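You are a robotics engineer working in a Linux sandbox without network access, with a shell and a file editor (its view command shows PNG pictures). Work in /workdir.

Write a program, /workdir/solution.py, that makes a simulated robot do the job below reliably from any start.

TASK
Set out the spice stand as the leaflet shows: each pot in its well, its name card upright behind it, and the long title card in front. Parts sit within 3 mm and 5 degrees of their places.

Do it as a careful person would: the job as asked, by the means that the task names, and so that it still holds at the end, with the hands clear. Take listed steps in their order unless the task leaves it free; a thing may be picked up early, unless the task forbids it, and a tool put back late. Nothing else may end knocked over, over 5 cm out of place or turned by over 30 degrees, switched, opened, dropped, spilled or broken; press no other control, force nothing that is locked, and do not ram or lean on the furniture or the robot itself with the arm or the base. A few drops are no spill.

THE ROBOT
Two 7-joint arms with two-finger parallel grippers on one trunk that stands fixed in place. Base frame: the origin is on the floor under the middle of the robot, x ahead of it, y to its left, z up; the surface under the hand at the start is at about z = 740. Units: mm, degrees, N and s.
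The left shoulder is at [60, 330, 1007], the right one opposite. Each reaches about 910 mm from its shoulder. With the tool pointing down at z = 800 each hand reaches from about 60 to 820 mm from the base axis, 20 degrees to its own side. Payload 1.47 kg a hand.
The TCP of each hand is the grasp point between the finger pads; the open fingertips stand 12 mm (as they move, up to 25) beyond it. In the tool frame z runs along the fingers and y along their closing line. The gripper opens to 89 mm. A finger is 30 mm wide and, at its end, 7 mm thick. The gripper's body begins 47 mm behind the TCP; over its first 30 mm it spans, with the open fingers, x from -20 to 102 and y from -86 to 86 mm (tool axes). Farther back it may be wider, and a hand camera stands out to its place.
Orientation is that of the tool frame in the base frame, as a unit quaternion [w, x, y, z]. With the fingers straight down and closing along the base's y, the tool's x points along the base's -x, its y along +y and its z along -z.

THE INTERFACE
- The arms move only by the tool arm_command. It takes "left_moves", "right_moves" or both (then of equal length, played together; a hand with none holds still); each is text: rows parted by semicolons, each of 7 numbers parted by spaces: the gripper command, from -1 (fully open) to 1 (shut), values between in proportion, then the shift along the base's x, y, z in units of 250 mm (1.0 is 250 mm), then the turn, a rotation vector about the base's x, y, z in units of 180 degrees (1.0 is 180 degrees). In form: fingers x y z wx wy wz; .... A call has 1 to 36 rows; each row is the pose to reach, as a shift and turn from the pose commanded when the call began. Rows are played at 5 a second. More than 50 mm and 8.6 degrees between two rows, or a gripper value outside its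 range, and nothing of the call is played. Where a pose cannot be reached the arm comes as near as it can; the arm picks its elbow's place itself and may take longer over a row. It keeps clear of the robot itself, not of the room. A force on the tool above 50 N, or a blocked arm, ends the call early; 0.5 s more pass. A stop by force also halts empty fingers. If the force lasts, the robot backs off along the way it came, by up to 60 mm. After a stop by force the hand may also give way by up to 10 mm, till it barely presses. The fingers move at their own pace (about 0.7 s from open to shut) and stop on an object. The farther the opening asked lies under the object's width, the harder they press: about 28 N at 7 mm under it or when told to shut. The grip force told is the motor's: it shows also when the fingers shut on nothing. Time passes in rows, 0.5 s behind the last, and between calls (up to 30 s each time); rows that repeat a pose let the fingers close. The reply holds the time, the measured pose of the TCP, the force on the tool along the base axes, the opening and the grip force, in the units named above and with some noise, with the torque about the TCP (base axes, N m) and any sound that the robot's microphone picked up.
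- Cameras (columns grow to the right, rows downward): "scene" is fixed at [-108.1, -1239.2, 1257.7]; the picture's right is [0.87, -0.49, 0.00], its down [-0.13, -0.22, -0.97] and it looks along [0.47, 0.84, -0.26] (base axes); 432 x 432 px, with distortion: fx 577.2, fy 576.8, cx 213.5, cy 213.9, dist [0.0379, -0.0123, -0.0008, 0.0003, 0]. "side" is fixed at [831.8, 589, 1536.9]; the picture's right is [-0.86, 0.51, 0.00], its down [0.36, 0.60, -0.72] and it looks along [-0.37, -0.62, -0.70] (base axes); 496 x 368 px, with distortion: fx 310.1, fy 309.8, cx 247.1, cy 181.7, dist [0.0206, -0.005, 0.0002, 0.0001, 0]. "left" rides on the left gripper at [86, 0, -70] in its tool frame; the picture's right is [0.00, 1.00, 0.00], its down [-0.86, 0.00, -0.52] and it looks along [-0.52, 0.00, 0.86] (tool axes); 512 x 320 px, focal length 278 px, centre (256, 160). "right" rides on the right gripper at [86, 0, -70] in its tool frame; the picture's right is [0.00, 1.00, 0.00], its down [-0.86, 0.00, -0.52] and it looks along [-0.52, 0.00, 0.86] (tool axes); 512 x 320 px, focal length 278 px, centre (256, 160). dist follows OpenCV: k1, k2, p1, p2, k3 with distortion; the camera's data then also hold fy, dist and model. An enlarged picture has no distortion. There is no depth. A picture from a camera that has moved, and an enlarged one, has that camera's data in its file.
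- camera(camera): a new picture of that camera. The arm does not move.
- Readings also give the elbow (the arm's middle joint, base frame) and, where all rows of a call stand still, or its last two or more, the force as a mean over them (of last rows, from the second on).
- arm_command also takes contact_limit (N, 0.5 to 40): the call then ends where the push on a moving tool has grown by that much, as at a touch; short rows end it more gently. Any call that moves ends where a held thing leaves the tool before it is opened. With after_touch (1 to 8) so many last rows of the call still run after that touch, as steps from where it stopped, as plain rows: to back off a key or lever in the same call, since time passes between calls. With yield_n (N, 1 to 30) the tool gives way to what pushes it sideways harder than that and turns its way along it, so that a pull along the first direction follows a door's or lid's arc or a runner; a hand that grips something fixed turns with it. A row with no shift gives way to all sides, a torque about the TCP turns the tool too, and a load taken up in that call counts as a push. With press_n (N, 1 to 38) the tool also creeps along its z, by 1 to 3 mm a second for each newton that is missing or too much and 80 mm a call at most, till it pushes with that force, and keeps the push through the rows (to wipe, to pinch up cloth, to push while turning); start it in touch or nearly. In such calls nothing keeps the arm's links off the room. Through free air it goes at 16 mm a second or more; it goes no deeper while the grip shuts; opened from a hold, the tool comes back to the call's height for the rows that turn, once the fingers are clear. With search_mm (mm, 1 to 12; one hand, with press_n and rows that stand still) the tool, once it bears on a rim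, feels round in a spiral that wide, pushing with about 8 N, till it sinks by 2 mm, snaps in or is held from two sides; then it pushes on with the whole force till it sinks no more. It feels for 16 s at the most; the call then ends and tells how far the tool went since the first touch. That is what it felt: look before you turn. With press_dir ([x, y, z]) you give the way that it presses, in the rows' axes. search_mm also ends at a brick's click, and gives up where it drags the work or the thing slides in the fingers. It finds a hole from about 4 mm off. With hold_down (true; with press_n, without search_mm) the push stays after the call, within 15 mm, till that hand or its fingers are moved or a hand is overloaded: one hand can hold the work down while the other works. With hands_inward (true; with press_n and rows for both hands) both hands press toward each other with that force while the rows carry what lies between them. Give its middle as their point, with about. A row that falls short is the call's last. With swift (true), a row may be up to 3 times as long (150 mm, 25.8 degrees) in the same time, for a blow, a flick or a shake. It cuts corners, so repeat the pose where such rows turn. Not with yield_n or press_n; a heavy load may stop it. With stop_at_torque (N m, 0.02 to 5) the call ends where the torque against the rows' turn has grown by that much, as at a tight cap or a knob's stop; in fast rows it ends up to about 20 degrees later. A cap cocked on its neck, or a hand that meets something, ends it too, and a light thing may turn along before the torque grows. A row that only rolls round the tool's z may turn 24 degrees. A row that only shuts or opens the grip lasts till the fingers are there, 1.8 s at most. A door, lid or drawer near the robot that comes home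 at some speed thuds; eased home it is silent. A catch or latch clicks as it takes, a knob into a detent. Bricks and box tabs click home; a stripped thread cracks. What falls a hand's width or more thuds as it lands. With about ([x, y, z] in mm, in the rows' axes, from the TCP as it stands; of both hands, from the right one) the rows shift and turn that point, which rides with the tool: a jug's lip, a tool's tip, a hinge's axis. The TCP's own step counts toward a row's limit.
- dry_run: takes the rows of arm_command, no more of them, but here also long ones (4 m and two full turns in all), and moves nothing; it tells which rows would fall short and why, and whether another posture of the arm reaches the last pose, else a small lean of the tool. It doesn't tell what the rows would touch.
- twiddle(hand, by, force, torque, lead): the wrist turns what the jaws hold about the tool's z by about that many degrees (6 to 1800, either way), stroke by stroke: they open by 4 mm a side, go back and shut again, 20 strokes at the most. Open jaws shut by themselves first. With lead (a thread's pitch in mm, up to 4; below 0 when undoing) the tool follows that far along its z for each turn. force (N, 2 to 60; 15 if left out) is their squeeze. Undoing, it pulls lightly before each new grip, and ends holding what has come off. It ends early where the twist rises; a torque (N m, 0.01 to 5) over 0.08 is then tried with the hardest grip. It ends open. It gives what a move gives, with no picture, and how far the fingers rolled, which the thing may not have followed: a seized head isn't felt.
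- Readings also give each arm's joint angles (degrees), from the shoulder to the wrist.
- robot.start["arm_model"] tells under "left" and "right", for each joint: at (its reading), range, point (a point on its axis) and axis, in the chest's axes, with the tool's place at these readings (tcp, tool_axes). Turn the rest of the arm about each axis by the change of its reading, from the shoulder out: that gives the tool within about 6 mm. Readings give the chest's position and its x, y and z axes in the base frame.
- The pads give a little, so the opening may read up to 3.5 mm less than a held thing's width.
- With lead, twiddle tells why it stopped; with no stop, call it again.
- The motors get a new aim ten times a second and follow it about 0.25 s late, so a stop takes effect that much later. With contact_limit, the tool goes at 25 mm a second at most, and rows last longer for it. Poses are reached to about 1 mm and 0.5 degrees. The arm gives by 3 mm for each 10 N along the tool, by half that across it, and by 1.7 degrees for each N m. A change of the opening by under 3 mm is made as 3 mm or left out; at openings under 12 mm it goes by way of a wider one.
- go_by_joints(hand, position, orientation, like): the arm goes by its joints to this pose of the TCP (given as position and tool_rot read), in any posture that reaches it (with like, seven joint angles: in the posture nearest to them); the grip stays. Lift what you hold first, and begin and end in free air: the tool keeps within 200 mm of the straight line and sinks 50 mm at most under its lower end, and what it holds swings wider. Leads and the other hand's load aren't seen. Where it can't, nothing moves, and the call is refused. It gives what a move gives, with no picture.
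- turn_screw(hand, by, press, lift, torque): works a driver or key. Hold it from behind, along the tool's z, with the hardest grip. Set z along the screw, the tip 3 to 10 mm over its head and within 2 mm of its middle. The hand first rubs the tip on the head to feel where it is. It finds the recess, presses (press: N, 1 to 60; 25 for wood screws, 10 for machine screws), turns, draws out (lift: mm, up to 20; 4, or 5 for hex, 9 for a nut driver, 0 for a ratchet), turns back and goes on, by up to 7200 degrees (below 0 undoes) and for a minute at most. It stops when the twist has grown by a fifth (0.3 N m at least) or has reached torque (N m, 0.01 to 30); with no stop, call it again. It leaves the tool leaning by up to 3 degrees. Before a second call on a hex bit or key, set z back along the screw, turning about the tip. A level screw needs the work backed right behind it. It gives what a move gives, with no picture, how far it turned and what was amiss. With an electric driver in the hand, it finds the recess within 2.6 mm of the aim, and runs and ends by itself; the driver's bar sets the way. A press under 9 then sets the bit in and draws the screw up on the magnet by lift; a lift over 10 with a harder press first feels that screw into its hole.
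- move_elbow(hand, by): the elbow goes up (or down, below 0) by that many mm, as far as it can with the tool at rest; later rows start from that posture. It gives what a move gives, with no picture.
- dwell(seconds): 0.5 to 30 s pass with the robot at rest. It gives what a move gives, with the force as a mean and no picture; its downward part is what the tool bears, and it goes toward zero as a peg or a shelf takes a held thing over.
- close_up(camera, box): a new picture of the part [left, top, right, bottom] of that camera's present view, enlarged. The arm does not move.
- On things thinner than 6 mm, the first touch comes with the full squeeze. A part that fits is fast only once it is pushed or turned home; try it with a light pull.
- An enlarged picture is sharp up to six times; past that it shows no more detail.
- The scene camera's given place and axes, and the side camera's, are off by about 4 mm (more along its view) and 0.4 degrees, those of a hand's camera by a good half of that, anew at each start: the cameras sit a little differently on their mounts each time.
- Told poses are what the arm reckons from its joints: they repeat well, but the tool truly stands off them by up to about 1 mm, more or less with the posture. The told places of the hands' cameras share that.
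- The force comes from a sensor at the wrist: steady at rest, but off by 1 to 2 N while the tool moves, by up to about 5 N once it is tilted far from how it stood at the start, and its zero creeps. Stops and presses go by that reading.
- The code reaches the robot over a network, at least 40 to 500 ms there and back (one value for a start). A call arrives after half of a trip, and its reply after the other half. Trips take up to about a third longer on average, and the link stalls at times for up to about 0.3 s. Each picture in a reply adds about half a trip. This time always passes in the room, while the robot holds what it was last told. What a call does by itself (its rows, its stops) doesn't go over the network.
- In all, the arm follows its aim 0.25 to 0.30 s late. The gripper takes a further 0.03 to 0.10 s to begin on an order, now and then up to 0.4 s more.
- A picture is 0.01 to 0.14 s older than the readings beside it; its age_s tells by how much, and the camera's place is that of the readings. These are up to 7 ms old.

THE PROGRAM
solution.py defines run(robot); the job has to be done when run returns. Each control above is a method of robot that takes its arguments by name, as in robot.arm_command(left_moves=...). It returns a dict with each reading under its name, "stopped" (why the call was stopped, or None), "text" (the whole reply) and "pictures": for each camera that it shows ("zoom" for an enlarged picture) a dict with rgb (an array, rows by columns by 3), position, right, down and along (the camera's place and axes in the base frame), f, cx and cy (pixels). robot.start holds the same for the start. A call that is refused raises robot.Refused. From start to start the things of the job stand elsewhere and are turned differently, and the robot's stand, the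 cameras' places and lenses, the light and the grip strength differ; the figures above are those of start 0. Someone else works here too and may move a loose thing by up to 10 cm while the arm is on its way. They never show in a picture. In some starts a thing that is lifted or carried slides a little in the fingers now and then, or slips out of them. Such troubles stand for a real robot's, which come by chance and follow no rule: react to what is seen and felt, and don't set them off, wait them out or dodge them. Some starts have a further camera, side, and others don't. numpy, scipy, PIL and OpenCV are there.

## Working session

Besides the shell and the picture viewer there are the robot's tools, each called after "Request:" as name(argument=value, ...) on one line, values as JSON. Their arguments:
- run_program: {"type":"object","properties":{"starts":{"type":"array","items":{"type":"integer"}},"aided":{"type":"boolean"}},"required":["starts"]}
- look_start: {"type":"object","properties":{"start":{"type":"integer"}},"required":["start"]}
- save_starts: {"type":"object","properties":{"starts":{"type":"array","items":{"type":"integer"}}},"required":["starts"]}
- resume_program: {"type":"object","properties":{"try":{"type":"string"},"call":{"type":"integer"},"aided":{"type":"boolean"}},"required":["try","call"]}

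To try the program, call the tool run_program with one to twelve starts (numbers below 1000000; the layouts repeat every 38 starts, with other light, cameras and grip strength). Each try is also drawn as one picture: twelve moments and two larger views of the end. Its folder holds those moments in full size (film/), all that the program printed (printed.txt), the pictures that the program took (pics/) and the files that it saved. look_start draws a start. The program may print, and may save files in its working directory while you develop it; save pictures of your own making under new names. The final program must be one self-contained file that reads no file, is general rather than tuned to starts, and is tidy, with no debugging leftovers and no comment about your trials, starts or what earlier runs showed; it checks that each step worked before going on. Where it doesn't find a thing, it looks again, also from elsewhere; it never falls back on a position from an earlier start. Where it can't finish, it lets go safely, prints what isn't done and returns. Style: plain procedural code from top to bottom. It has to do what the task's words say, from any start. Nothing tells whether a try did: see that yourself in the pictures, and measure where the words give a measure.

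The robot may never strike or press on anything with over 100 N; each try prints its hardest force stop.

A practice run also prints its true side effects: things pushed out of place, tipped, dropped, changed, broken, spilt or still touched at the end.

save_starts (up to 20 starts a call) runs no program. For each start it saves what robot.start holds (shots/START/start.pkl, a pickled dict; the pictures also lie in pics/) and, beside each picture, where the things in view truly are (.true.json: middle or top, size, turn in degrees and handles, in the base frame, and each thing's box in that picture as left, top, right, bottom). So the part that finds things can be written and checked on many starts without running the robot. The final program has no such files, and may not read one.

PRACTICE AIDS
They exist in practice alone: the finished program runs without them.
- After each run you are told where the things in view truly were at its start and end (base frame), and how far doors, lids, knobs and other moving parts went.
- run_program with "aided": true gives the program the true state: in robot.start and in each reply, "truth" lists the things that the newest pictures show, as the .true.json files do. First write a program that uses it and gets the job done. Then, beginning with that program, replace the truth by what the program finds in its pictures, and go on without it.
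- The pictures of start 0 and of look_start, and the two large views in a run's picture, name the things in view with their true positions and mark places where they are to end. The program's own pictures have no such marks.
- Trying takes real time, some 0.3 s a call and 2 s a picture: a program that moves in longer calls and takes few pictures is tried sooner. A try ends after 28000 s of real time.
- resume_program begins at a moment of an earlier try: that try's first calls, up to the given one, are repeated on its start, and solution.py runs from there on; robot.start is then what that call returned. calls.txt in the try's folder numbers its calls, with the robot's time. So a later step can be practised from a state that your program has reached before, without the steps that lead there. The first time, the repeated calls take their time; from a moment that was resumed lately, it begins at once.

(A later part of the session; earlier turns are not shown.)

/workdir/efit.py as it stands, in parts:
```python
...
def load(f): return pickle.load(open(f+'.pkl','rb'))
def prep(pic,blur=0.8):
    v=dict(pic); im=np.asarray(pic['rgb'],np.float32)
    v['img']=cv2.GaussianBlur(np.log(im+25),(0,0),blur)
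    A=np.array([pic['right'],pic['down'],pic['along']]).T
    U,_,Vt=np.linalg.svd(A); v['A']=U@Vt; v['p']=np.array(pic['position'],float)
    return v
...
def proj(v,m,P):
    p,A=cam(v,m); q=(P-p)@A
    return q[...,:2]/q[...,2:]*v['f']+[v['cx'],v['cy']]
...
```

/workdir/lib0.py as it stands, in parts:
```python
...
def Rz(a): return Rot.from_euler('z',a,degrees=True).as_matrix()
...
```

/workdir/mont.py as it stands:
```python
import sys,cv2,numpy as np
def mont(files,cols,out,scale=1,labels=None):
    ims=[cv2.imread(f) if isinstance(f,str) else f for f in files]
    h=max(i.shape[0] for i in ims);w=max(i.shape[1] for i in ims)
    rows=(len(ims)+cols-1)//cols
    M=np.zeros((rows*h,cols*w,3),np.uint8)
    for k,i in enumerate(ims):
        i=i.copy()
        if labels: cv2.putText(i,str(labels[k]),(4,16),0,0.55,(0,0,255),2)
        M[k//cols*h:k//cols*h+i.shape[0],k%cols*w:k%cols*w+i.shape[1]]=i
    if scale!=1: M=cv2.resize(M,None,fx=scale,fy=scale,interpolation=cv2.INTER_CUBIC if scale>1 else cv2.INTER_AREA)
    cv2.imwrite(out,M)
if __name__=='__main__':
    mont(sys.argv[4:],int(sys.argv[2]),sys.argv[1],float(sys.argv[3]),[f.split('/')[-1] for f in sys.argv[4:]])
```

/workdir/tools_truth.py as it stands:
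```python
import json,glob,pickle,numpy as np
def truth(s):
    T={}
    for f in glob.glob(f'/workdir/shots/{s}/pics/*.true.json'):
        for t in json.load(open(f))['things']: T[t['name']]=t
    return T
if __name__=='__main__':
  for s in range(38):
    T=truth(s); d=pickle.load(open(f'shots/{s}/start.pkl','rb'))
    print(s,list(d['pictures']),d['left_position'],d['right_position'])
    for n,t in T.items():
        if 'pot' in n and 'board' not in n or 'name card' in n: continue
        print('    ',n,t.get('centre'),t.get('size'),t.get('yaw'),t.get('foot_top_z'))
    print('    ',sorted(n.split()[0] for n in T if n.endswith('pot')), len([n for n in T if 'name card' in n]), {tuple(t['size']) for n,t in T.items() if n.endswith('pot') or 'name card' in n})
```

View /workdir/v/a.png

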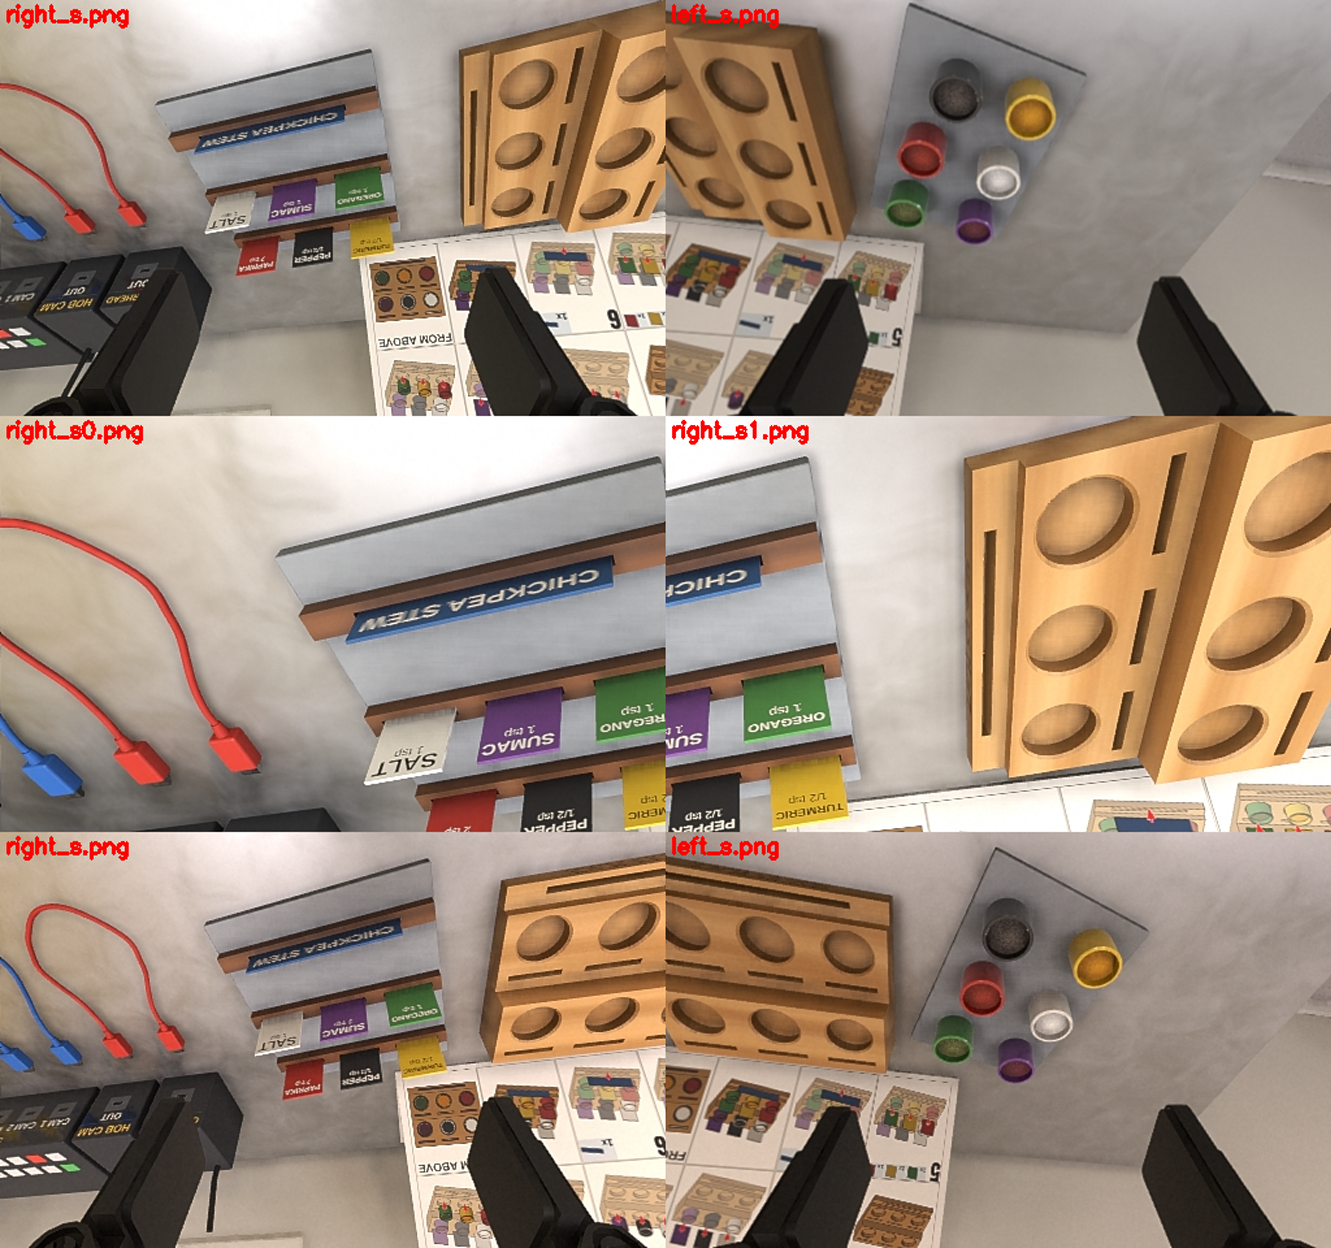

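```bash
cd /workdir && D=runs/008_start0; python3 mont.py v/a.png 3 1 $D/w0z.png $D/w14z.png $D/w60z.png $D/w45.png $D/g0z.png $D/g0.png $D/salt0.png $D/salt2z.png $D/p1.png; python3 - <<'E'
from tools_truth import truth
import json
T=truth(5)
for n,t in T.items():
    if 'pot' not in n and 'name card' not in n: print(json.dumps(t)[:300])
import pickle
d=pickle.load(open('shots/0/start.pkl','rb'))
print([j['range'] for j in d['arm_model']['left']['joints']] if 'joints' in d['arm_model']['left'] else d['arm_model']['left'])
E
```

```text
{"name": "spice stand", "centre": [685.0, 27.0, 768.0], "size": [222.0, 192.0, 56.0], "yaw": -91.0, "tilt": 0, "foot_top_z": [740.0, 796.0], "box": [30, 176, 208, 295]}
{"name": "long title card", "centre": [608.0, -254.0, 771.0], "size": [150.0, 2.0, 38.0], "yaw": -84.0, "tilt": 0, "foot_top_z": [752.0, 790.0]}
{"name": "blue lead", "centre": [606.0, -660.0, 743.0], "corners": [[692.0, -698.0, 747.0], [692.0, -623.0, 747.0], [563.0, -612.0, 742.0], [569.0, -710.0, 742.0]], "top_z": 747.0}
{'at': [39.63, -14.06, -13.54, 113.53, -3.27, 80.19, -152.94], 'range': [[-175.0, 175.0], [-116.0, 118.0], [-175.0, 175.0], [-3.0, 181.0], [-175.0, 175.0], [-95.0, 178.0], [-175.0, 175.0]], 'point': [[60.0, 330.0, 0.0], [60.0, 330.0, 0.0], [5.2, 375.4, 284.2], [51.2, 353.3, 296.6], [365.5, 197.8, 314.4], [365.5, 197.8, 314.4], [433.2, 163.2, 217.4]], 'axis': [[0.0, 0.0, -1.0], [0.6378, 0.7702, 0.0], [0.1871, -0.1549, -0.97], [0.4451, 0.8937, -0.0569], [-0.8776, 0.448, 0.1707], [0.4546, 0.8907, -0.0007], [0.0007, 0.0005, 1.0]], 'slides': [False, False, False, False, False, False, False], 'tcp': [433.1, 163.2, 67.6], 'tool_axes': [[-1.0, -0.0005, 0.0007], [-0.0005, 1.0, -0.0005], [-0.0007, -0.0005, -1.0]]}
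```

View /workdir/v/a.png

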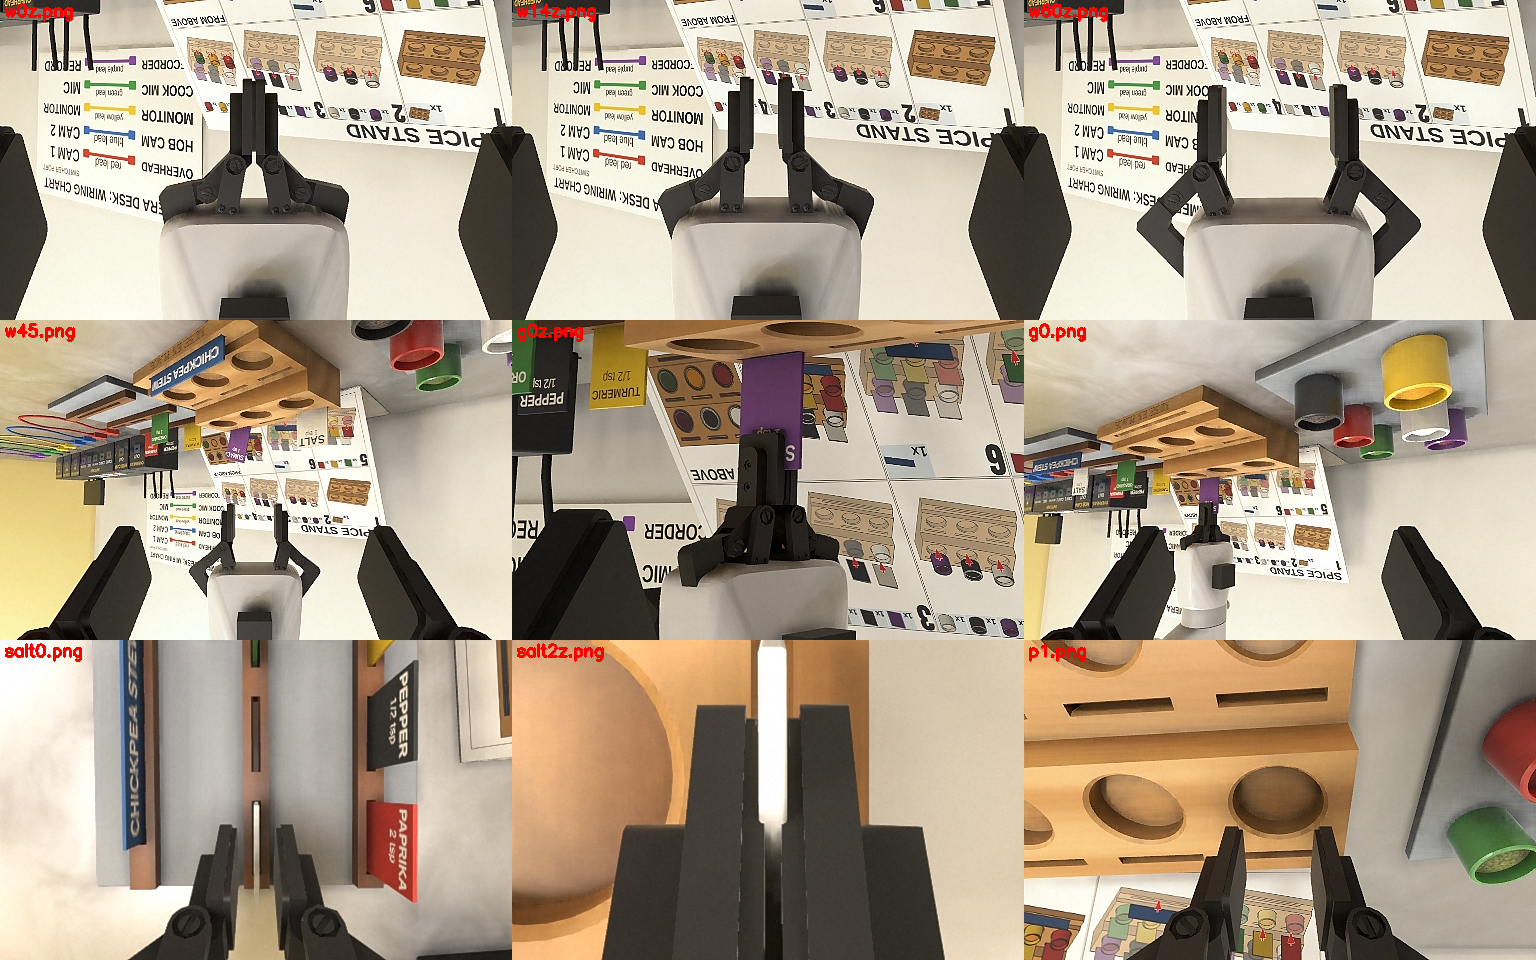

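```bash
cd /workdir && cat > t1.py <<'E'
from efit import *; from mont import mont; from tools_truth import truth
T=truth(0); t=T['sumac name card']; print(t)
c=np.array(t['centre']); c[2]=0; Q=Rz(t['yaw'])
ims=[]
for f in ['sumac0','salt0','long0','long1']:
    v=prep(load('runs/008_start0/'+f))
    g=np.arange(-130,130,0.4); X,Y=np.meshgrid(g,-g)
    P=np.stack([X,Y,0*X+764],-1)@Q.T+c
    u=(proj(v,np.zeros(6),P)-0.5).astype(np.float32)
    im=cv2.remap(np.ascontiguousarray(v['rgb'][:,:,::-1]),u[...,0],u[...,1],cv2.INTER_CUBIC)
    for k in range(-120,121,20):
        i=int((k+130)/0.4); cv2.line(im,(i,0),(i,8),(0,0,255)); cv2.line(im,(0,i),(8,i),(0,0,255)); cv2.putText(im,str(k),(i-10,20),0,0.35,(0,0,255)); cv2.putText(im,str(-k),(10,i+4),0,0.35,(0,0,255))
    ims.append(im)
mont(ims,2,'v/a.png',1)
E
python3 t1.py
```

```text
{'name': 'sumac name card', 'centre': [629.0, -266.0, 785.0], 'size': [50.0, 2.0, 66.0], 'yaw': -94.0, 'tilt': 0, 'foot_top_z': [752.0, 818.0], 'box': [0, 183, 19, 201]}
```

View /workdir/v/a.png

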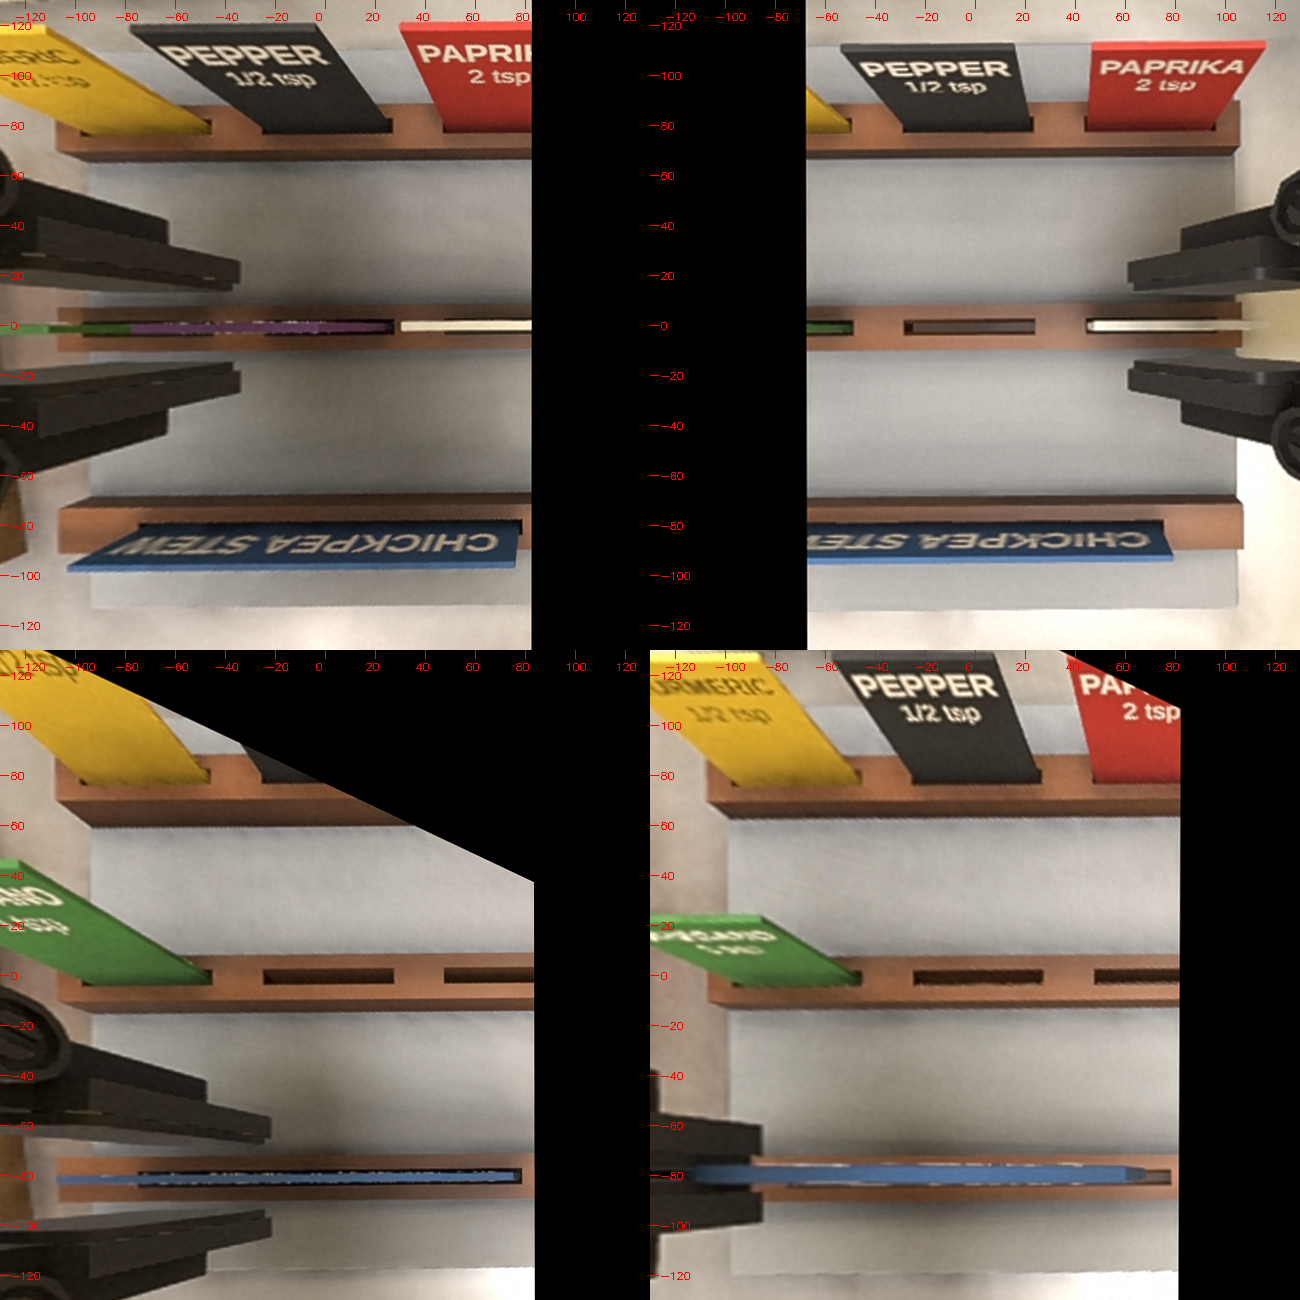

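```bash
mkdir -p /workdir/src && cd /workdir && cat > src/a_model.py <<'E'
"""Set out the spice stand as its leaflet shows.

The left hand sets the pots. The right hand sets the cards while the left
hand's camera watches them. Poses are 4 x 4 matrices in the base frame, in mm.
"""
import itertools

import cv2
import numpy as np
from numpy.linalg import inv, norm
from scipy.optimize import linear_sum_assignment
from scipy.spatial.transform import Rotation

# ------------------------------------------------------------------ the job

# The leaflet's rows, from left to right as seen from the stand's front.
BACK_ROW = ("salt", "pepper", "sumac")
FRONT_ROW = ("paprika", "turmeric", "oregano")
COLOURS = {"salt": (225, 225, 220), "pepper": (50, 50, 52), "sumac": (105, 50, 130),
           "paprika": (200, 55, 50), "turmeric": (215, 175, 35), "oregano": (65, 145, 60),
           "title": (45, 95, 165)}
POTS = [spice + " pot" for spice in BACK_ROW + FRONT_ROW]
CARDS = [spice + " card" for spice in BACK_ROW + FRONT_ROW] + ["title card"]
STEPS = POTS[:3] + CARDS[:3] + POTS[3:] + CARDS[3:]

# A thing's frame: origin under its middle, x to the right, y to the back, z up.
TABLE = 740.0
BOARD = 12.0
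TIERS = ((-96, -74, 19), (-74, 11, 30), (11, 96, 56))  # front, back, height
WELLS = [(x, y, z) for y, z in ((42, 56), (-43, 30)) for x in (-74, 0, 74)]
SLOTS = [(x, y + 39, z) for x, y, z in WELLS] + [(0, -87, 19)]
RACK_SLOTS = [(x, y, 24) for y in (80, 0) for x in (-72, 0, 72)] + [(0, -80, 24)]
DEPTH = 13.0  # of wells and slots
POT_RADIUS, POT_HEIGHT = 22.5, 38.0
CARD_SIZE = {name: (150, 38) if name == "title card" else (50, 66) for name in CARDS}
CARD_THICKNESS = 2.3

SHOULDER = {"left": np.array([60.0, 330.0, 1007.0]), "right": np.array([60.0, -330.0, 1007.0])}
FULLY_OPEN = 88.8

POSE = {}   # where each thing was last seen, and how each camera sits on its mount
STATE = {}  # the robot, its last readings, what each hand was told, what it holds


class Trouble(Exception):
    """A step did not go as it should."""


# ----------------------------------------------------------------- geometry

def at(x=0.0, y=0.0, z=0.0, rx=0.0, ry=0.0, rz=0.0):
    """A pose from a shift and a rotation vector in degrees."""
    pose = np.eye(4)
    pose[:3, :3] = cv2.Rodrigues(np.radians([float(rx), ry, rz]))[0]
    pose[:3, 3] = x, y, z
    return pose


def parts(pose):
    """The six numbers from which at() makes this pose."""
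    return np.r_[pose[:3, 3], Rotation.from_matrix(pose[:3, :3]).as_rotvec(degrees=True)]


def heading(vector):
    return np.degrees(np.arctan2(vector[1], vector[0]))


def placed(pose, points):
    return np.asarray(points, float) @ pose[:3, :3].T + pose[:3, 3]


def placed_edges(pose, edges):
    return np.c_[placed(pose, edges[:, :3]), edges[:, 3:] @ pose[:3, :3].T]


def line(a, b, spacing=3.0):
    """Edge samples (point, tangent) between two corners."""
    a, b = np.array(a, float), np.array(b, float)
    length = norm(b - a)
    steps = np.linspace(1.2, length - 1.2, max(3, int(length / spacing)))
    return np.c_[a + np.outer(steps / length, b - a), np.tile((b - a) / length, (len(steps), 1))]


def rectangle(x, y, z, half_x, half_y, spacing=3.0):
    corners = [(x + i * half_x, y + j * half_y, z) for i, j in ((-1, -1), (1, -1), (1, 1), (-1, 1))]
    return np.vstack([line(corners[k - 1], corners[k], spacing) for k in range(4)])


def circle(x, y, z, radius, count=40):
    c, s = np.cos(np.arange(count) * 2 * np.pi / count), np.sin(np.arange(count) * 2 * np.pi / count)
    return np.c_[x + radius * c, y + radius * s, z + 0 * c, -s, c, 0 * c]


def block(xs, ys, zs, turn=0.0):
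    """A box, as its pose and half sizes, from its limits."""
    limits = np.array([xs, ys, zs], float)
    return at(rz=turn) @ at(*limits.mean(1)), np.abs(np.diff(limits)[:, 0]) / 2


def build_shapes():
    """The edges that each thing shows, and the boxes that it fills."""
    edges, boxes = {}, {}
    stand = [line((-111, 96, 56), (111, 96, 56), 4)]
    for front, back, z in TIERS:
        stand += [line((-111, front, z), (111, front, z), 4)]
        stand += [line((x, front, z), (x, back, z)) for x in (-111, 111)]
    for x, y, z in WELLS:
        stand += [circle(x, y, z, 25.5), circle(x, y, z - 2, 23.5)]
    stand += [rectangle(*slot, CARD_SIZE[name][0] / 2 + 1.3, 3.2) for slot, name in zip(SLOTS, CARDS)]
    edges["stand"] = np.vstack(stand)
    boxes["stand"] = [block((-111, 111), (front, back), (0, z)) for front, back, z in TIERS]

    rack = [rectangle(0, y, 24, 108, 9) for y in (-80, 0, 80)] + [rectangle(0, 0, BOARD, 110, 120, 6)]
    rack += [rectangle(*slot, CARD_SIZE[name][0] / 2 + 1.3, 3) for slot, name in zip(RACK_SLOTS, CARDS)]
    edges["rack"] = np.vstack(rack)
    boxes["rack"] = [block((-110, 110), (-120, 120), (0, BOARD))]
    boxes["rack"] += [block((-108, 108), (y - 9, y + 9), (BOARD, 24)) for y in (-80, 0, 80)]

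    edges["pot board"] = rectangle(0, 0, BOARD, 85, 120)
    boxes["pot board"] = [block((-85, 85), (-120, 120), (0, BOARD))]

    for name in POTS:
        edges[name] = np.vstack([circle(0, 0, POT_HEIGHT, POT_RADIUS), circle(0, 0, POT_HEIGHT, 18.5),
                                 circle(0, 0, 0, POT_RADIUS)])
        boxes[name] = [block((-21.5, 21.5), (-5.8, 5.8), (0, POT_HEIGHT), turn) for turn in range(0, 180, 30)]
    for name, (length, height) in CARD_SIZE.items():
        faces = [rectangle(0, height / 2, z * CARD_THICKNESS / 2, length / 2, height / 2, 2) for z in (-1, 1)]
        edges[name] = placed_edges(at(rx=90), np.vstack(faces))
        boxes[name] = [block((-length / 2, length / 2), (-CARD_THICKNESS / 2, CARD_THICKNESS / 2), (0, height))]
    return edges, boxes


EDGES, BOXES = build_shapes()
SEAT = {name: at(x, y, z - DEPTH) for name, (x, y, z) in zip(POTS + CARDS, WELLS + SLOTS)}
DOWN = at(ry=180)


def fingertip(width):
    """How far the fingertips stand beyond the TCP at this opening."""
    return np.interp(width, (30, 45, 62, 75, FULLY_OPEN), (24.4, 23.3, 21, 17.5, 12))


def hand_boxes(width):
    """The fingers, the gripper's body, the wrist and the camera, in the tool frame."""
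    tip, gap = fingertip(width), width / 2
    boxes = []
    for side in (-1, 1):
        boxes += [block((-15, 15), (side * gap, side * (gap + 7)), (tip - 42, tip)),
                  block((-15, 15), (side * gap, side * (gap + 13)), (tip - 42, tip - 9)),
                  block((-15, 15), (side * gap, side * (gap + 20)), (-47, tip - 42)),
                  block((-12, 12), (side * gap, side * (55 + 0.7 * gap)), (-77, tip - 58))]
    return boxes + [block((-20, 20), (-55, 55), (-77, -47)), block((-42, 42), (-55, 55), (-290, -77)),
                    block((42, 102), (-24, 24), (-110, -47))]


def things(*leave_out):
    """The boxes of all known things, in the base frame."""
    return [(POSE[name] @ pose, half) for name in BOXES if name in POSE and name not in leave_out
            for pose, half in BOXES[name]]


def in_boxes(points, boxes):
    """The points in each box's own frame, and the boxes' half sizes."""
    poses, halves = (np.array(column) for column in zip(*boxes))
    return (np.atleast_2d(points) - poses[:, None, :3, 3]) @ poses[:, :3, :3], halves[:, None]


def hidden(points, eye, boxes, margin):
    """Which points have a box between them and the eye."""
    start, half = in_boxes(points, boxes)
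    ray = in_boxes(eye, boxes)[0] - start + 1e-9
    a, b = (-half - margin - start) / ray, (half + margin - start) / ray
    return (np.minimum(a, b).max(2).clip(0) < np.maximum(a, b).min(2).clip(None, 1)).any(0)


def skin(boxes, spacing=9.0):
    """Points along the edges of the boxes."""
    points = []
    for pose, half in boxes:
        axes = [np.linspace(-h, h, min(12, 2 + int(2 * h / spacing))) for h in half]
        grid = np.array(list(itertools.product(*axes)))
        points.append(placed(pose, grid[(np.abs(grid) > half - 1e-6).sum(1) >= 2]))
    return np.vstack(points)


def clearance(points, boxes):
    """The least distance from the points to the boxes; negative inside one."""
    local, half = in_boxes(points, boxes)
    outside = np.abs(local) - half
    return (norm(outside.clip(0), axis=2) + outside.max(2).clip(None, 0)).min()
E
cat > src/b_vision.py <<'E'


# ------------------------------------------------------------------- vision

def make_view(picture, hand, hands):
    """A picture with its camera's pose; hands are the boxes that may block it."""
    u, _, v = np.linalg.svd(np.array([picture["right"], picture["down"], picture["along"]]).T)
    pose = at(*picture["position"])
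    pose[:3, :3] = u @ v
    image = cv2.GaussianBlur(np.log(np.asarray(picture["rgb"], np.float32) + 25), (0, 0), 0.8)
    return {"hand": hand, "pose": pose, "image": image, "hands": hands, "f": picture["f"],
            "centre": np.array([picture["cx"], picture["cy"]]), "size": np.array(image.shape[1::-1])}


def camera_pose(view):
    return view["pose"] @ POSE[view["hand"]]


def pixels(view, camera, points):
    local = (points - camera[:3, 3]) @ camera[:3, :3]
    return local[..., :2] / local[..., 2:].clip(1) * view["f"] + view["centre"]


def sample(view, spots):
    spots = (spots - 0.5).clip(-9, 9999).astype(np.float32)
    return cv2.remap(view["image"], spots[..., 0], spots[..., 1], cv2.INTER_LINEAR,
                     borderMode=cv2.BORDER_REPLICATE)


def in_sight(view, name, pose, points):
    """Which of a thing's points (in its own frame) the view shows."""
    camera = camera_pose(view)
    points, eye = placed(pose, points), camera[:3, 3]
    spots = pixels(view, camera, points)
    seen = (spots > 4).all(1) & (spots < view["size"] - 4).all(1)
    toward = (eye - points) / norm(eye - points, axis=1)[:, None]
    own = [(pose @ box, half) for box, half in BOXES[name]]
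    seen &= ~hidden(points + toward * (4.5 if name == "stand" else 0.3), eye, own, -0.05)
    return seen & ~hidden(points + toward * 3, eye, things(name) + view["hands"], 0.8)


def projected(view, camera, pose, edges):
    """Where edge samples fall in the picture, and their normals there."""
    edges = placed_edges(pose, edges)
    spots = pixels(view, camera, edges[:, :3])
    along = pixels(view, camera, edges[:, :3] + 0.1 * edges[:, 3:]) - spots
    return spots, along[:, ::-1] * (1, -1) / (norm(along, axis=1)[:, None] + 1e-9)


def nearest_edges(view, spots, normals, radius):
    """The offset along each normal to a near, clear edge, and that edge's strength."""
    steps = np.arange(-radius - 1.5, radius + 1.51, 0.5)
    across = spots[:, None] + steps[:, None] * normals[:, None]
    along = normals[:, None, ::-1] * (1, -1)
    profile = sum(sample(view, across + k * along) for k in (-1.5, 0, 1.5)) / 3
    slope = norm(profile[:, 2:] - profile[:, :-2], axis=2)
    before, here, after, steps = slope[:, :-2], slope[:, 1:-1], slope[:, 2:], steps[2:-2]
    merit = (here >= before) * (here > after) * here.clip(0, 0.15) * np.exp(-(steps / radius) ** 2)
    best = np.arange(len(spots)), merit.argmax(1)
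    bend = np.minimum(before - 2 * here + after, -1e-9)[best]
    offset = steps[best[1]] + (0.25 * (before - after)[best] / bend).clip(-0.5, 0.5)
    return offset, here[best] * (merit[best] > 0)


def agreement(view, camera, pose, edges):
    """How well the picture bears out these edges: near 0 by chance, at most 1."""
    if len(edges) < 20:
        return 0.0
    spots, normals = projected(view, camera, pose, edges)
    steps = 0.7 * np.stack([normals, normals[:, ::-1] * (1, -1)], 1)
    change = ((sample(view, spots[:, None] + steps) - sample(view, spots[:, None] - steps)) ** 2).sum(2)
    return float(np.mean((change[:, 0] - change[:, 1]) / (change.sum(1) + 0.04 ** 2)))


def fit(sightings, guesses, play=3.0):
    """Fit poses to the edges in pictures.

    sightings are (view, thing) pairs. guesses gives a pose and six spreads for
    whatever may change: a thing, a hand's camera mount, or ("view", id) for the
    error of the arm that took one view. Returns those poses and each
    sighting's agreement.
    """
    free = [(key, k) for key, (_, spreads) in guesses.items() for k in range(6) if spreads[k]]
    prior = np.array([guesses[key][1][k] ** -2.0 for key, k in free])

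    def arrange(values):
        changes = {key: np.zeros(6) for key in guesses}
        for (key, k), value in zip(free, values):
            changes[key][k] = value
        now = {**POSE, **{key: guesses[key][0] @ at(*changes[key]) for key in guesses}}
        return now, [(view, view["pose"] @ now[view["hand"]] @ now.get(("view", id(view)), np.eye(4)), now[name])
                     for view, name in sightings]

    def errors(values):
        return np.concatenate([((pixels(view, camera, placed(pose, points)) - found) * normals).sum(1)
                               for (view, camera, pose), (points, found, normals, _)
                               in zip(arrange(values)[1], matches)])

    values = np.zeros(len(free))
    for stage, share in enumerate((1, 0.8, 0.6, 0.4, 0.25, 0, 0)):
        setups, matches, scales = arrange(values)[1], [], []
        if stage in (0, 3):
            shown = [EDGES[name][in_sight(view, name, pose, EDGES[name][:, :3])]
                     for (view, name), (_, _, pose) in zip(sightings, setups)]
        for (view, camera, pose), edges in zip(setups, shown):
            radius = max(2.0, share * play * view["f"] / norm(pose[:3, 3] - camera[:3, 3]))
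            spots, normals = projected(view, camera, pose, edges)
            offset, strength = nearest_edges(view, spots, normals, radius) if len(edges) else (np.zeros(0),) * 2
            weight = (strength / 0.1).clip(0, 1) * (strength > 0.015)
            matches.append((edges[:, :3], spots + offset[:, None] * normals, normals, weight))
            scales.append(np.full(len(edges), radius / 4))
        weights, scales, error = np.concatenate([m[3] for m in matches]), np.concatenate(scales), errors(values)
        slopes = np.stack([(errors(values + 1e-3 * unit) - error) / 1e-3 for unit in np.eye(len(free))], 1)
        step = np.zeros(len(free))
        for _ in range(6):
            weighted = slopes.T * weights / (1 + ((error + slopes @ step) / scales) ** 2)
            step = -np.linalg.solve(weighted @ slopes + np.diag(prior), weighted @ error + prior * values)
        values = values + step
    now, setups = arrange(values)
    return {key: now[key] for key in guesses}, [agreement(*setup, edges) for setup, edges in zip(setups, shown)]


def sweep(view, pose, edges, reach, turns, count=1, cell=1.5):
    """The best matches of the edges when slid in the pose's x-y plane and turned about its z."""
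    size = cv2.getOptimalDFTSize(int(2 * (reach + norm(edges[:, :2], axis=1).max()) / cell) + 8)
    x, y = np.meshgrid(*[(np.arange(size) - size // 2) * cell] * 2)
    levels, fields = np.round(edges[:, 2], 1), {}
    for z in np.unique(levels):
        spots = pixels(view, camera_pose(view), placed(pose, np.stack([x, y, z + 0 * x], -1)))
        plan = cv2.GaussianBlur(sample(view, spots), (0, 0), 0.7)
        down, across = np.gradient(plan, axis=(0, 1))
        field = ((across + 1j * down) ** 2).sum(2)
        inside = (spots > 3).all(2) & (spots < view["size"] - 3).all(2)
        fields[z] = np.fft.fft2((inside * field / (np.abs(field) + 0.025 ** 2)).astype(np.complex64))
    best, best_turn = np.full(x.shape, -np.inf), np.zeros(x.shape)
    for turn in turns:
        turned, total = placed_edges(at(rz=turn), edges), 0
        cells = np.round(turned[:, :2] / cell).astype(int)
        for z, field in fields.items():
            stamp, on = np.zeros(x.shape, np.complex64), levels == z
            np.add.at(stamp, (cells[on, 1], cells[on, 0]), -(turned[on, 3] + 1j * turned[on, 4]) ** 2)
            total = total + field * np.fft.fft2(stamp).conj()
        score = np.fft.ifft2(total).real
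        best_turn[score > best] = turn
        best = np.maximum(best, score)
    best[np.hypot(x, y) > reach] = -np.inf
    found = []
    for _ in range(count):
        peak = np.unravel_index(best.argmax(), best.shape)
        found.append(pose @ at(x[peak], y[peak], rz=best_turn[peak]))
        best[np.hypot(x - x[peak], y - y[peak]) < min(12, reach / 4)] = -np.inf
    return found


def best_fit(view, name, guesses, spreads):
    """The best of the fits that start from these poses, and its agreement."""
    fits = [fit([(view, name)], {name: (guess, spreads)}) for guess in guesses]
    poses, (quality,) = max(fits, key=lambda result: result[1])
    return poses[name], quality


def colour(view, name, pose):
    """The logarithm of a pot's or card's colour, over that of the whole view."""
    if name in POTS:
        points = np.vstack([circle(0, 0, POT_HEIGHT, 20.5)] + [circle(0, 0, z, POT_RADIUS) for z in (20, 30)])[:, :3]
    else:
        points = np.vstack([EDGES[name][:, :3] * (k, 1, k) + (0, 0, (1 - k) * 0.6 * CARD_SIZE[name][1])
                            for k in (0.85, 0.6)])
    points = points[in_sight(view, name, pose, points)]
    if len(points) < 10:
        return None
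    return np.median(sample(view, pixels(view, camera_pose(view), placed(pose, points))[None])[0], axis=0)
E
cat > t2.py <<'E'
import pickle,glob,time,sys
exec(open('src/a_model.py').read()); exec(open('src/b_vision.py').read())
from mont import mont
def loadv(f):
    p=pickle.load(open(f+'.pkl','rb')); T=at(*p['tool'][0]); T[:3,:3]=p['tool'][1]
    v=make_view(p,p['hand'],[(T@b,h) for b,h in hand_boxes(p.get('width',88.7))]); v['rgb']=np.array(p['rgb']); return v
def draw(v,names,im=None,sc=2):
    im=cv2.resize(np.ascontiguousarray(v['rgb'][:,:,::-1]),None,fx=sc,fy=sc,interpolation=cv2.INTER_CUBIC)
    for n,T in names:
        e=EDGES[n][in_sight(v,n,T,EDGES[n][:,:3])]
        for x,y in pixels(v,camera_pose(v),placed(T,e[:,:3])): cv2.circle(im,(int((x*sc-0.5)*16),int((y*sc-0.5)*16)),14,(0,255,0),-1,cv2.LINE_AA,4)
    return im
np.set_printoptions(precision=2,suppress=True,linewidth=170)
FLAT=(9,9,0,0,0,5)
if __name__=='__main__':
  ims=[]
  for d in sorted(glob.glob('runs/009*')+glob.glob('runs/010*')):
    if '22' in d: continue
    TR=pickle.load(open(d+'/truth.pkl','rb')); POSE.clear(); POSE.update(left=np.eye(4),right=np.eye(4))
    v=loadv(d+'/left_s'); t=time.time()
    g=sweep(v,at(640,0,TABLE),EDGES['stand'],250,range(0,360,2),3,2.0); t1=time.time()
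    for G in g:
        T,q=best_fit(v,'stand',[G],FLAT); print('   ',parts(T)[[0,1,5]],round(q,2),end='')
    POSE['stand'],q=best_fit(v,'stand',g,FLAT)
    print('\n',d,parts(POSE['stand'])[[0,1,5]],round(q,2),TR['spice stand']['centre'],TR['spice stand']['yaw'],round(t1-t,1),round(time.time()-t1,1))
    for h in('left','right'):
        V=[loadv(d+'/%s_c%s'%(h,k)) for k in('0','1','2','0z','1z','2z')]; t=time.time()
        G={'stand':(POSE['stand'],FLAT),h:(np.eye(4),(2,2,2,.3,.3,.3))}
        for v_ in V: G['view',id(v_)]=(np.eye(4),(.3,.3,.3,.03,.03,.03))
        P,q=fit([(v_,'stand') for v_ in V],G,5)
        POSE[h]=P[h]; print('  ',h,parts(P[h]),parts(P['stand'])[[0,1,5]],np.round(q,2),round(time.time()-t,1))
    POSE['stand']=P['stand']
    g=sweep(v,at(640,280,TABLE+BOARD),EDGES[POTS[0]][:80],260,[0],12)
    out=[]
    for G in g:
        T,q=best_fit(v,POTS[0],[G],(9,9,0,0,0,0)); out.append((POTS[0],T))
        m=min([(norm(np.array(t['centre'][:2])-T[:2,3]),n) for n,t in TR.items() if n.endswith('pot')]); c=colour(v,POTS[0],T)
        print('     pot',T[:2,3],round(q,2),round(m[0],1),m[1] if m[0]<5 else '',None if c is None else (np.exp(c)-25).round())
    ims.append(draw(v,out[:6]+[('stand',POSE['stand'])]))
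    v=loadv(d+'/right_s'); g=sweep(v,at(640,-270,TABLE),EDGES['rack'],200,range(0,360,2),3,2.0)
    for G in g:
        T,q=best_fit(v,'rack',[G],FLAT); print('   ',parts(T)[[0,1,5]],round(q,2),end='')
    T,q=best_fit(v,'rack',g,FLAT); print(TR['sumac name card']['centre'],TR['sumac name card']['yaw'] ); ims.append(draw(v,[('rack',T)]))
  mont(ims[:8],2,'v/a.png',0.75)
E
python3 t2.py
```

```text
    [686.  72. -90.] 0.0    [674.  72. -90.] 0.0    [686.  -2. -90.] 0.0
 runs/009_start1 [686.  72. -90.] 0.0 [682.0, 75.0, 768.0] -91.0 2.4 0.0
   left [0. 0. 0. 0. 0. 0.] [686.  72. -90.] [0. 0. 0. 0. 0. 0.] 0.1
   right [0. 0. 0. 0. 0. 0.] [686.  72. -90.] [0. 0. 0. 0. 0. 0.] 0.1
     pot [617.5 340. ] 0.0 2.5 turmeric pot None
     pot [700. 259.] 0.0 3.6 paprika pot None
     pot [778. 343.] 0.0 2.8 sumac pot None
     pot [698.5 341.5] 0.0 3.5 salt pot None
     pot [782.5 254.5] 0.0 2.9 oregano pot None
     pot [626.5 151. ] 0.0 110.3  None
     pot [619.  257.5] 0.0 3.6 pepper pot None
     pot [625.   83.5] 0.0 177.6  None
     pot [730. 145.] 0.0 121.3  None
     pot [743.5 251.5] 0.0 37.9  None
     pot [740.5 329.5] 0.0 38.7  None
     pot [728.5  65.5] 0.0 198.6  None
    [ 688. -216.  -86.] 0.0    [ 676. -216.   94.] 0.0    [ 676. -228.   94.] 0.0[686.0, -217.0, 785.0] -86.0
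    [636. 140.   6.] 0.0    [624. 144.  12.] 0.0    [ 564.  134. -176.] 0.0
 runs/009_start9 [636. 140.   6.] 0.0 [619.0, -91.0, 768.0] -87.0 2.3 0.0
   left [0. 0. 0. 0. 0. 0.] [636. 140.   6.] [0. 0. 0. 0. 0. 0.] 0.1
   right [0. 0. 0. 0. 0. 0.] [636. 140.   6.] [0. 0. 0. 0. 0. 0.] 0.1
     pot [553.  176.5] 0.0 0.5 turmeric pot None
     pot [632.5 182.5] 0.0 0.7 salt pot None
     pot [637.  101.5] 0.0 2.5 paprika pot None
     pot [710.5 188.5] 0.0 1.6 sumac pot None
     pot [697.  125.5] 0.0 2.1 oregano pot None
     pot [559.   95.5] 0.0 0.5 pepper pot None
     pot [542.5 182.5] 0.0 12.3  None
     pot [620.5 185.5] 0.0 13.0  None
     pot [626.5 107.5] 0.0 14.6  None
     pot [553.  188.5] 0.0 12.5  None
     pot [613. 124.] 0.0 35.4  None
     pot [667. 136.] 0.0 33.8  None
    [ 604. -366.  -92.] 0.0    [ 592. -364.  -90.] 0.0    [ 600. -354.  -92.] 0.0[606.0, -366.0, 785.0] -92.0
    [686. -14.   4.] 0.0    [760. -10.   2.] 0.0    [670. 216. 166.] 0.0
 runs/010_start17 [686. -14.   4.] 0.0 [686.0, -15.0, 768.0] 4.0 2.5 0.0
   left [0. 0. 0. 0. 0. 0.] [686. -14.   4.] [0. 0. 0. 0. 0. 0.] 0.1
   right [0. 0. 0. 0. 0. 0.] [686. -14.   4.] [0. 0. 0. 0. 0. 0.] 0.1
     pot [598. 271.] 0.0 3.2 turmeric pot None
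     pot [661. 175.] 0.0 3.0 paprika pot None
     pot [754.  239.5] 0.0 3.2 sumac pot None
     pot [677.5 254.5] 0.0 1.6 salt pot None
     pot [739.  158.5] 0.0 1.8 oregano pot None
     pot [592. 202.] 0.0 2.2 pepper pot None
     pot [610.  22.] 0.0 158.4  None
     pot [685.  28.] 0.0 140.2  None
     pot [586.  266.5] 0.0 13.1  None
     pot [718.  236.5] 0.0 38.0  None
     pot [665.5 254.5] 0.0 11.6  None
     pot [709. 166.] 0.0 32.3  None
    [ 690. -300.  -86.] 0.0    [ 678. -298.   94.] 0.0    [ 682. -310.  -90.] 0.0[693.0, -300.0, 785.0] -87.0
    [680.  78.  86.] 0.0    [672.  88.  86.] 0.0    [686. 150.  86.] 0.0
 runs/010_start20 [680.  78.  86.] 0.0 [686.0, 74.0, 768.0] 87.0 3.1 0.0
   left [0. 0. 0. 0. 0. 0.] [680.  78.  86.] [0. 0. 0. 0. 0. 0.] 0.3
   right [0. 0. 0. 0. 0. 0.] [680.  78.  86.] [0. 0. 0. 0. 0. 0.] 0.1
     pot [574.  350.5] 0.0 3.0 turmeric pot None
     pot [661.  278.5] 0.0 5.0  None
     pot [731.5 367. ] 0.0 4.6 sumac pot None
     pot [740.5 286. ] 0.0 4.6 oregano pot None
     pot [581.5 269.5] 0.0 4.5 pepper pot None
     pot [659.5 347.5] 0.0 4.5 salt pot None
     pot [644.5 152.5] 0.0 127.3  None
     pot [706.  149.5] 0.0 134.6  None
     pot [640.  79.] 0.0 197.5  None
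     pot [703.   86.5] 0.0 195.0  None
     pot [565.  341.5] 0.0 15.3  None
     pot [649. 340.] 0.0 16.6  None
    [ 678. -228.  -82.] 0.0    [ 666. -230.   98.] 0.0    [ 738. -220.  -82.] 0.0[677.0, -229.0, 785.0] -83.0
    [616.   4. -92.] 0.0    [620.  78. -92.] 0.0    [700.   0.  86.] 0.0
 runs/010_start24 [616.   4. -92.] 0.0 [616.0, 3.0, 768.0] -92.0 2.5 0.0
   left [0. 0. 0. 0. 0. 0.] [616.   4. -92.] [0. 0. 0. 0. 0. 0.] 0.1
   right [0. 0. 0. 0. 0. 0.] [616.   4. -92.] [0. 0. 0. 0. 0. 0.] 0.1
     pot [553.  326.5] 0.0 1.5 turmeric pot None
     pot [631. 304.] 0.0 1.0 salt pot None
     pot [608.5 226. ] 0.0 1.1 paprika pot None
     pot [707.5 283. ] 0.0 0.5 sumac pot None
     pot [685. 205.] 0.0 1.0 oregano pot None
     pot [542.5 235. ] 0.0 1.1 pepper pot None
     pot [566.5  91. ] 0.0 140.3  None
     pot [545.5 316. ] 0.0 11.7  None
     pot [664.   80.5] 0.0 125.3  None
     pot [620.5 298. ] 0.0 11.2  None
     pot [532. 241.] 0.0 12.2  None
     pot [596.5 224.5] 0.0 11.5  None
    [ 616. -276.  -88.] 0.0    [ 688. -272.  -88.] 0.0    [ 604. -276.  -88.] 0.0[617.0, -276.0, 785.0] -87.0
    [682. -74. -92.] 0.0    [680. 158. 180.] 0.0    [686.   0. -92.] 0.0
 runs/010_start31 [682. -74. -92.] 0.0 [685.0, -76.0, 768.0] -92.0 2.1 0.0
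   left [0. 0. 0. 0. 0. 0.] [682. -74. -92.] [0. 0. 0. 0. 0. 0.] 0.1
   right [0. 0. 0. 0. 0. 0.] [682. -74. -92.] [0. 0. 0. 0. 0. 0.] 0.1
     pot [598.  197.5] 0.0 2.1 turmeric pot None
     pot [677.5 200.5] 0.0 2.5 salt pot None
     pot [679.  119.5] 0.0 3.4 paprika pot None
     pot [748.  191.5] 0.0 3.4 sumac pot None
     pot [599.5 116.5] 0.0 2.5 pepper pot None
     pot [758.5 121. ] 0.0 3.6 oregano pot None
     pot [586. 199.] 0.0 14.0  None
     pot [629.5  20.5] 0.0 99.4  None
     pot [722.5 131.5] 0.0 41.1  None
     pot [665.5 200.5] 0.0 14.5  None
     pot [620.5  29.5] 0.0 88.5  None
     pot [667. 124.] 0.0 16.2  None
    [ 662. -340.   78.] 0.0    [ 674. -342. -102.] 0.0    [ 664. -328.   80.] 0.0[673.0, -342.0, 785.0] -101.0
    [690. -76. -92.] 0.0    [690.   0. -90.] 0.0    [678. 170. 174.] 0.0
 runs/010_start36 [690. -76. -92.] 0.0 [692.0, -81.0, 768.0] -92.0 3.9 0.0
   left [0. 0. 0. 0. 0. 0.] [690. -76. -92.] [0. 0. 0. 0. 0. 0.] 0.1
   right [0. 0. 0. 0. 0. 0.] [690. -76. -92.] [0. 0. 0. 0. 0. 0.] 0.1
     pot [605.5 208. ] 0.0 4.7 turmeric pot None
     pot [670. 139.] 0.0 5.0  None
     pot [668.5 212.5] 0.0 5.7  None
     pot [755.5 194.5] 0.0 5.7  None
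     pot [764.5 128.5] 0.0 6.4  None
     pot [605.5 127. ] 0.0 6.1  None
     pot [593.5 208. ] 0.0 15.0  None
     pot [730.  137.5] 0.0 41.3  None
     pot [721.  197.5] 0.0 38.7  None
     pot [637.   20.5] 0.0 105.3  None
     pot [626.5  28. ] 0.0 95.6  None
     pot [658.  143.5] 0.0 17.2  None
    [ 670. -362.  -96.] 0.0    [ 658. -360.  -96.] 0.0    [ 658. -372.   84.] 0.0[671.0, -366.0, 785.0] -96.0
    [686.  28. -90.] 0.0    [676.  36. -90.] 0.0    [686. 102. -90.] 0.0
 runs/010_start5 [686.  28. -90.] 0.0 [685.0, 27.0, 768.0] -91.0 2.3 0.0
   left [0. 0. 0. 0. 0. 0.] [686.  28. -90.] [0. 0. 0. 0. 0. 0.] 0.1
   right [0. 0. 0. 0. 0. 0.] [686.  28. -90.] [0. 0. 0. 0. 0. 0.] 0.1
     pot [605.5 337. ] 0.0 2.5 turmeric pot None
     pot [658.  236.5] 0.0 3.2 paprika pot None
     pot [758.5 292. ] 0.0 2.5 sumac pot None
     pot [682.  314.5] 0.0 3.2 salt pot None
     pot [736. 214.] 0.0 3.2 oregano pot None
     pot [590.5 248.5] 0.0 2.1 pepper pot None
     pot [626.5 110.5] 0.0 128.0  None
     pot [629.5  40. ] 0.0 196.4  None
     pot [724. 283.] 0.0 36.7  None
     pot [725.5 100. ] 0.0 111.6  None
     pot [700. 214.] 0.0 37.1  None
     pot [595.  329.5] 0.0 13.2  None
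    [ 680. -246.  -84.] 0.0    [ 668. -248.  -84.] 0.0    [ 748. -240.  -86.] 0.0[687.0, -247.0, 785.0] -84.0
    [640.  74. -92.] 0.0    [724.  70.  88.] 0.0    [642. 148. -92.] 0.0
 runs/010_start8 [640.  74. -92.] 0.0 [641.0, 73.0, 768.0] -92.0 2.3 0.0
   left [0. 0. 0. 0. 0. 0.] [640.  74. -92.] [0. 0. 0. 0. 0. 0.] 0.1
   right [0. 0. 0. 0. 0. 0.] [640.  74. -92.] [0. 0. 0. 0. 0. 0.] 0.1
     pot [604.  380.5] 0.0 5.3  None
     pot [661. 283.] 0.0 4.1 paprika pot None
     pot [734.5 253. ] 0.0 3.5 oregano pot None
     pot [754. 325.] 0.0 5.0  None
     pot [679.  341.5] 0.0 4.7 salt pot None
     pot [586.  302.5] 0.0 2.5 pepper pot None
     pot [586. 154.] 0.0 150.0  None
     pot [587.5  83.5] 0.0 215.0  None
     pot [683.5 145. ] 0.0 121.0  None
     pot [682.   71.5] 0.0 189.9  None
     pot [719.5 314.5] 0.0 40.8  None
     pot [572.5 292. ] 0.0 19.6  None
    [ 692. -204.  -84.] 0.0    [ 680. -204.   96.] 0.0    [ 680. -216.   94.] 0.0[686.0, -201.0, 785.0] -85.0
```

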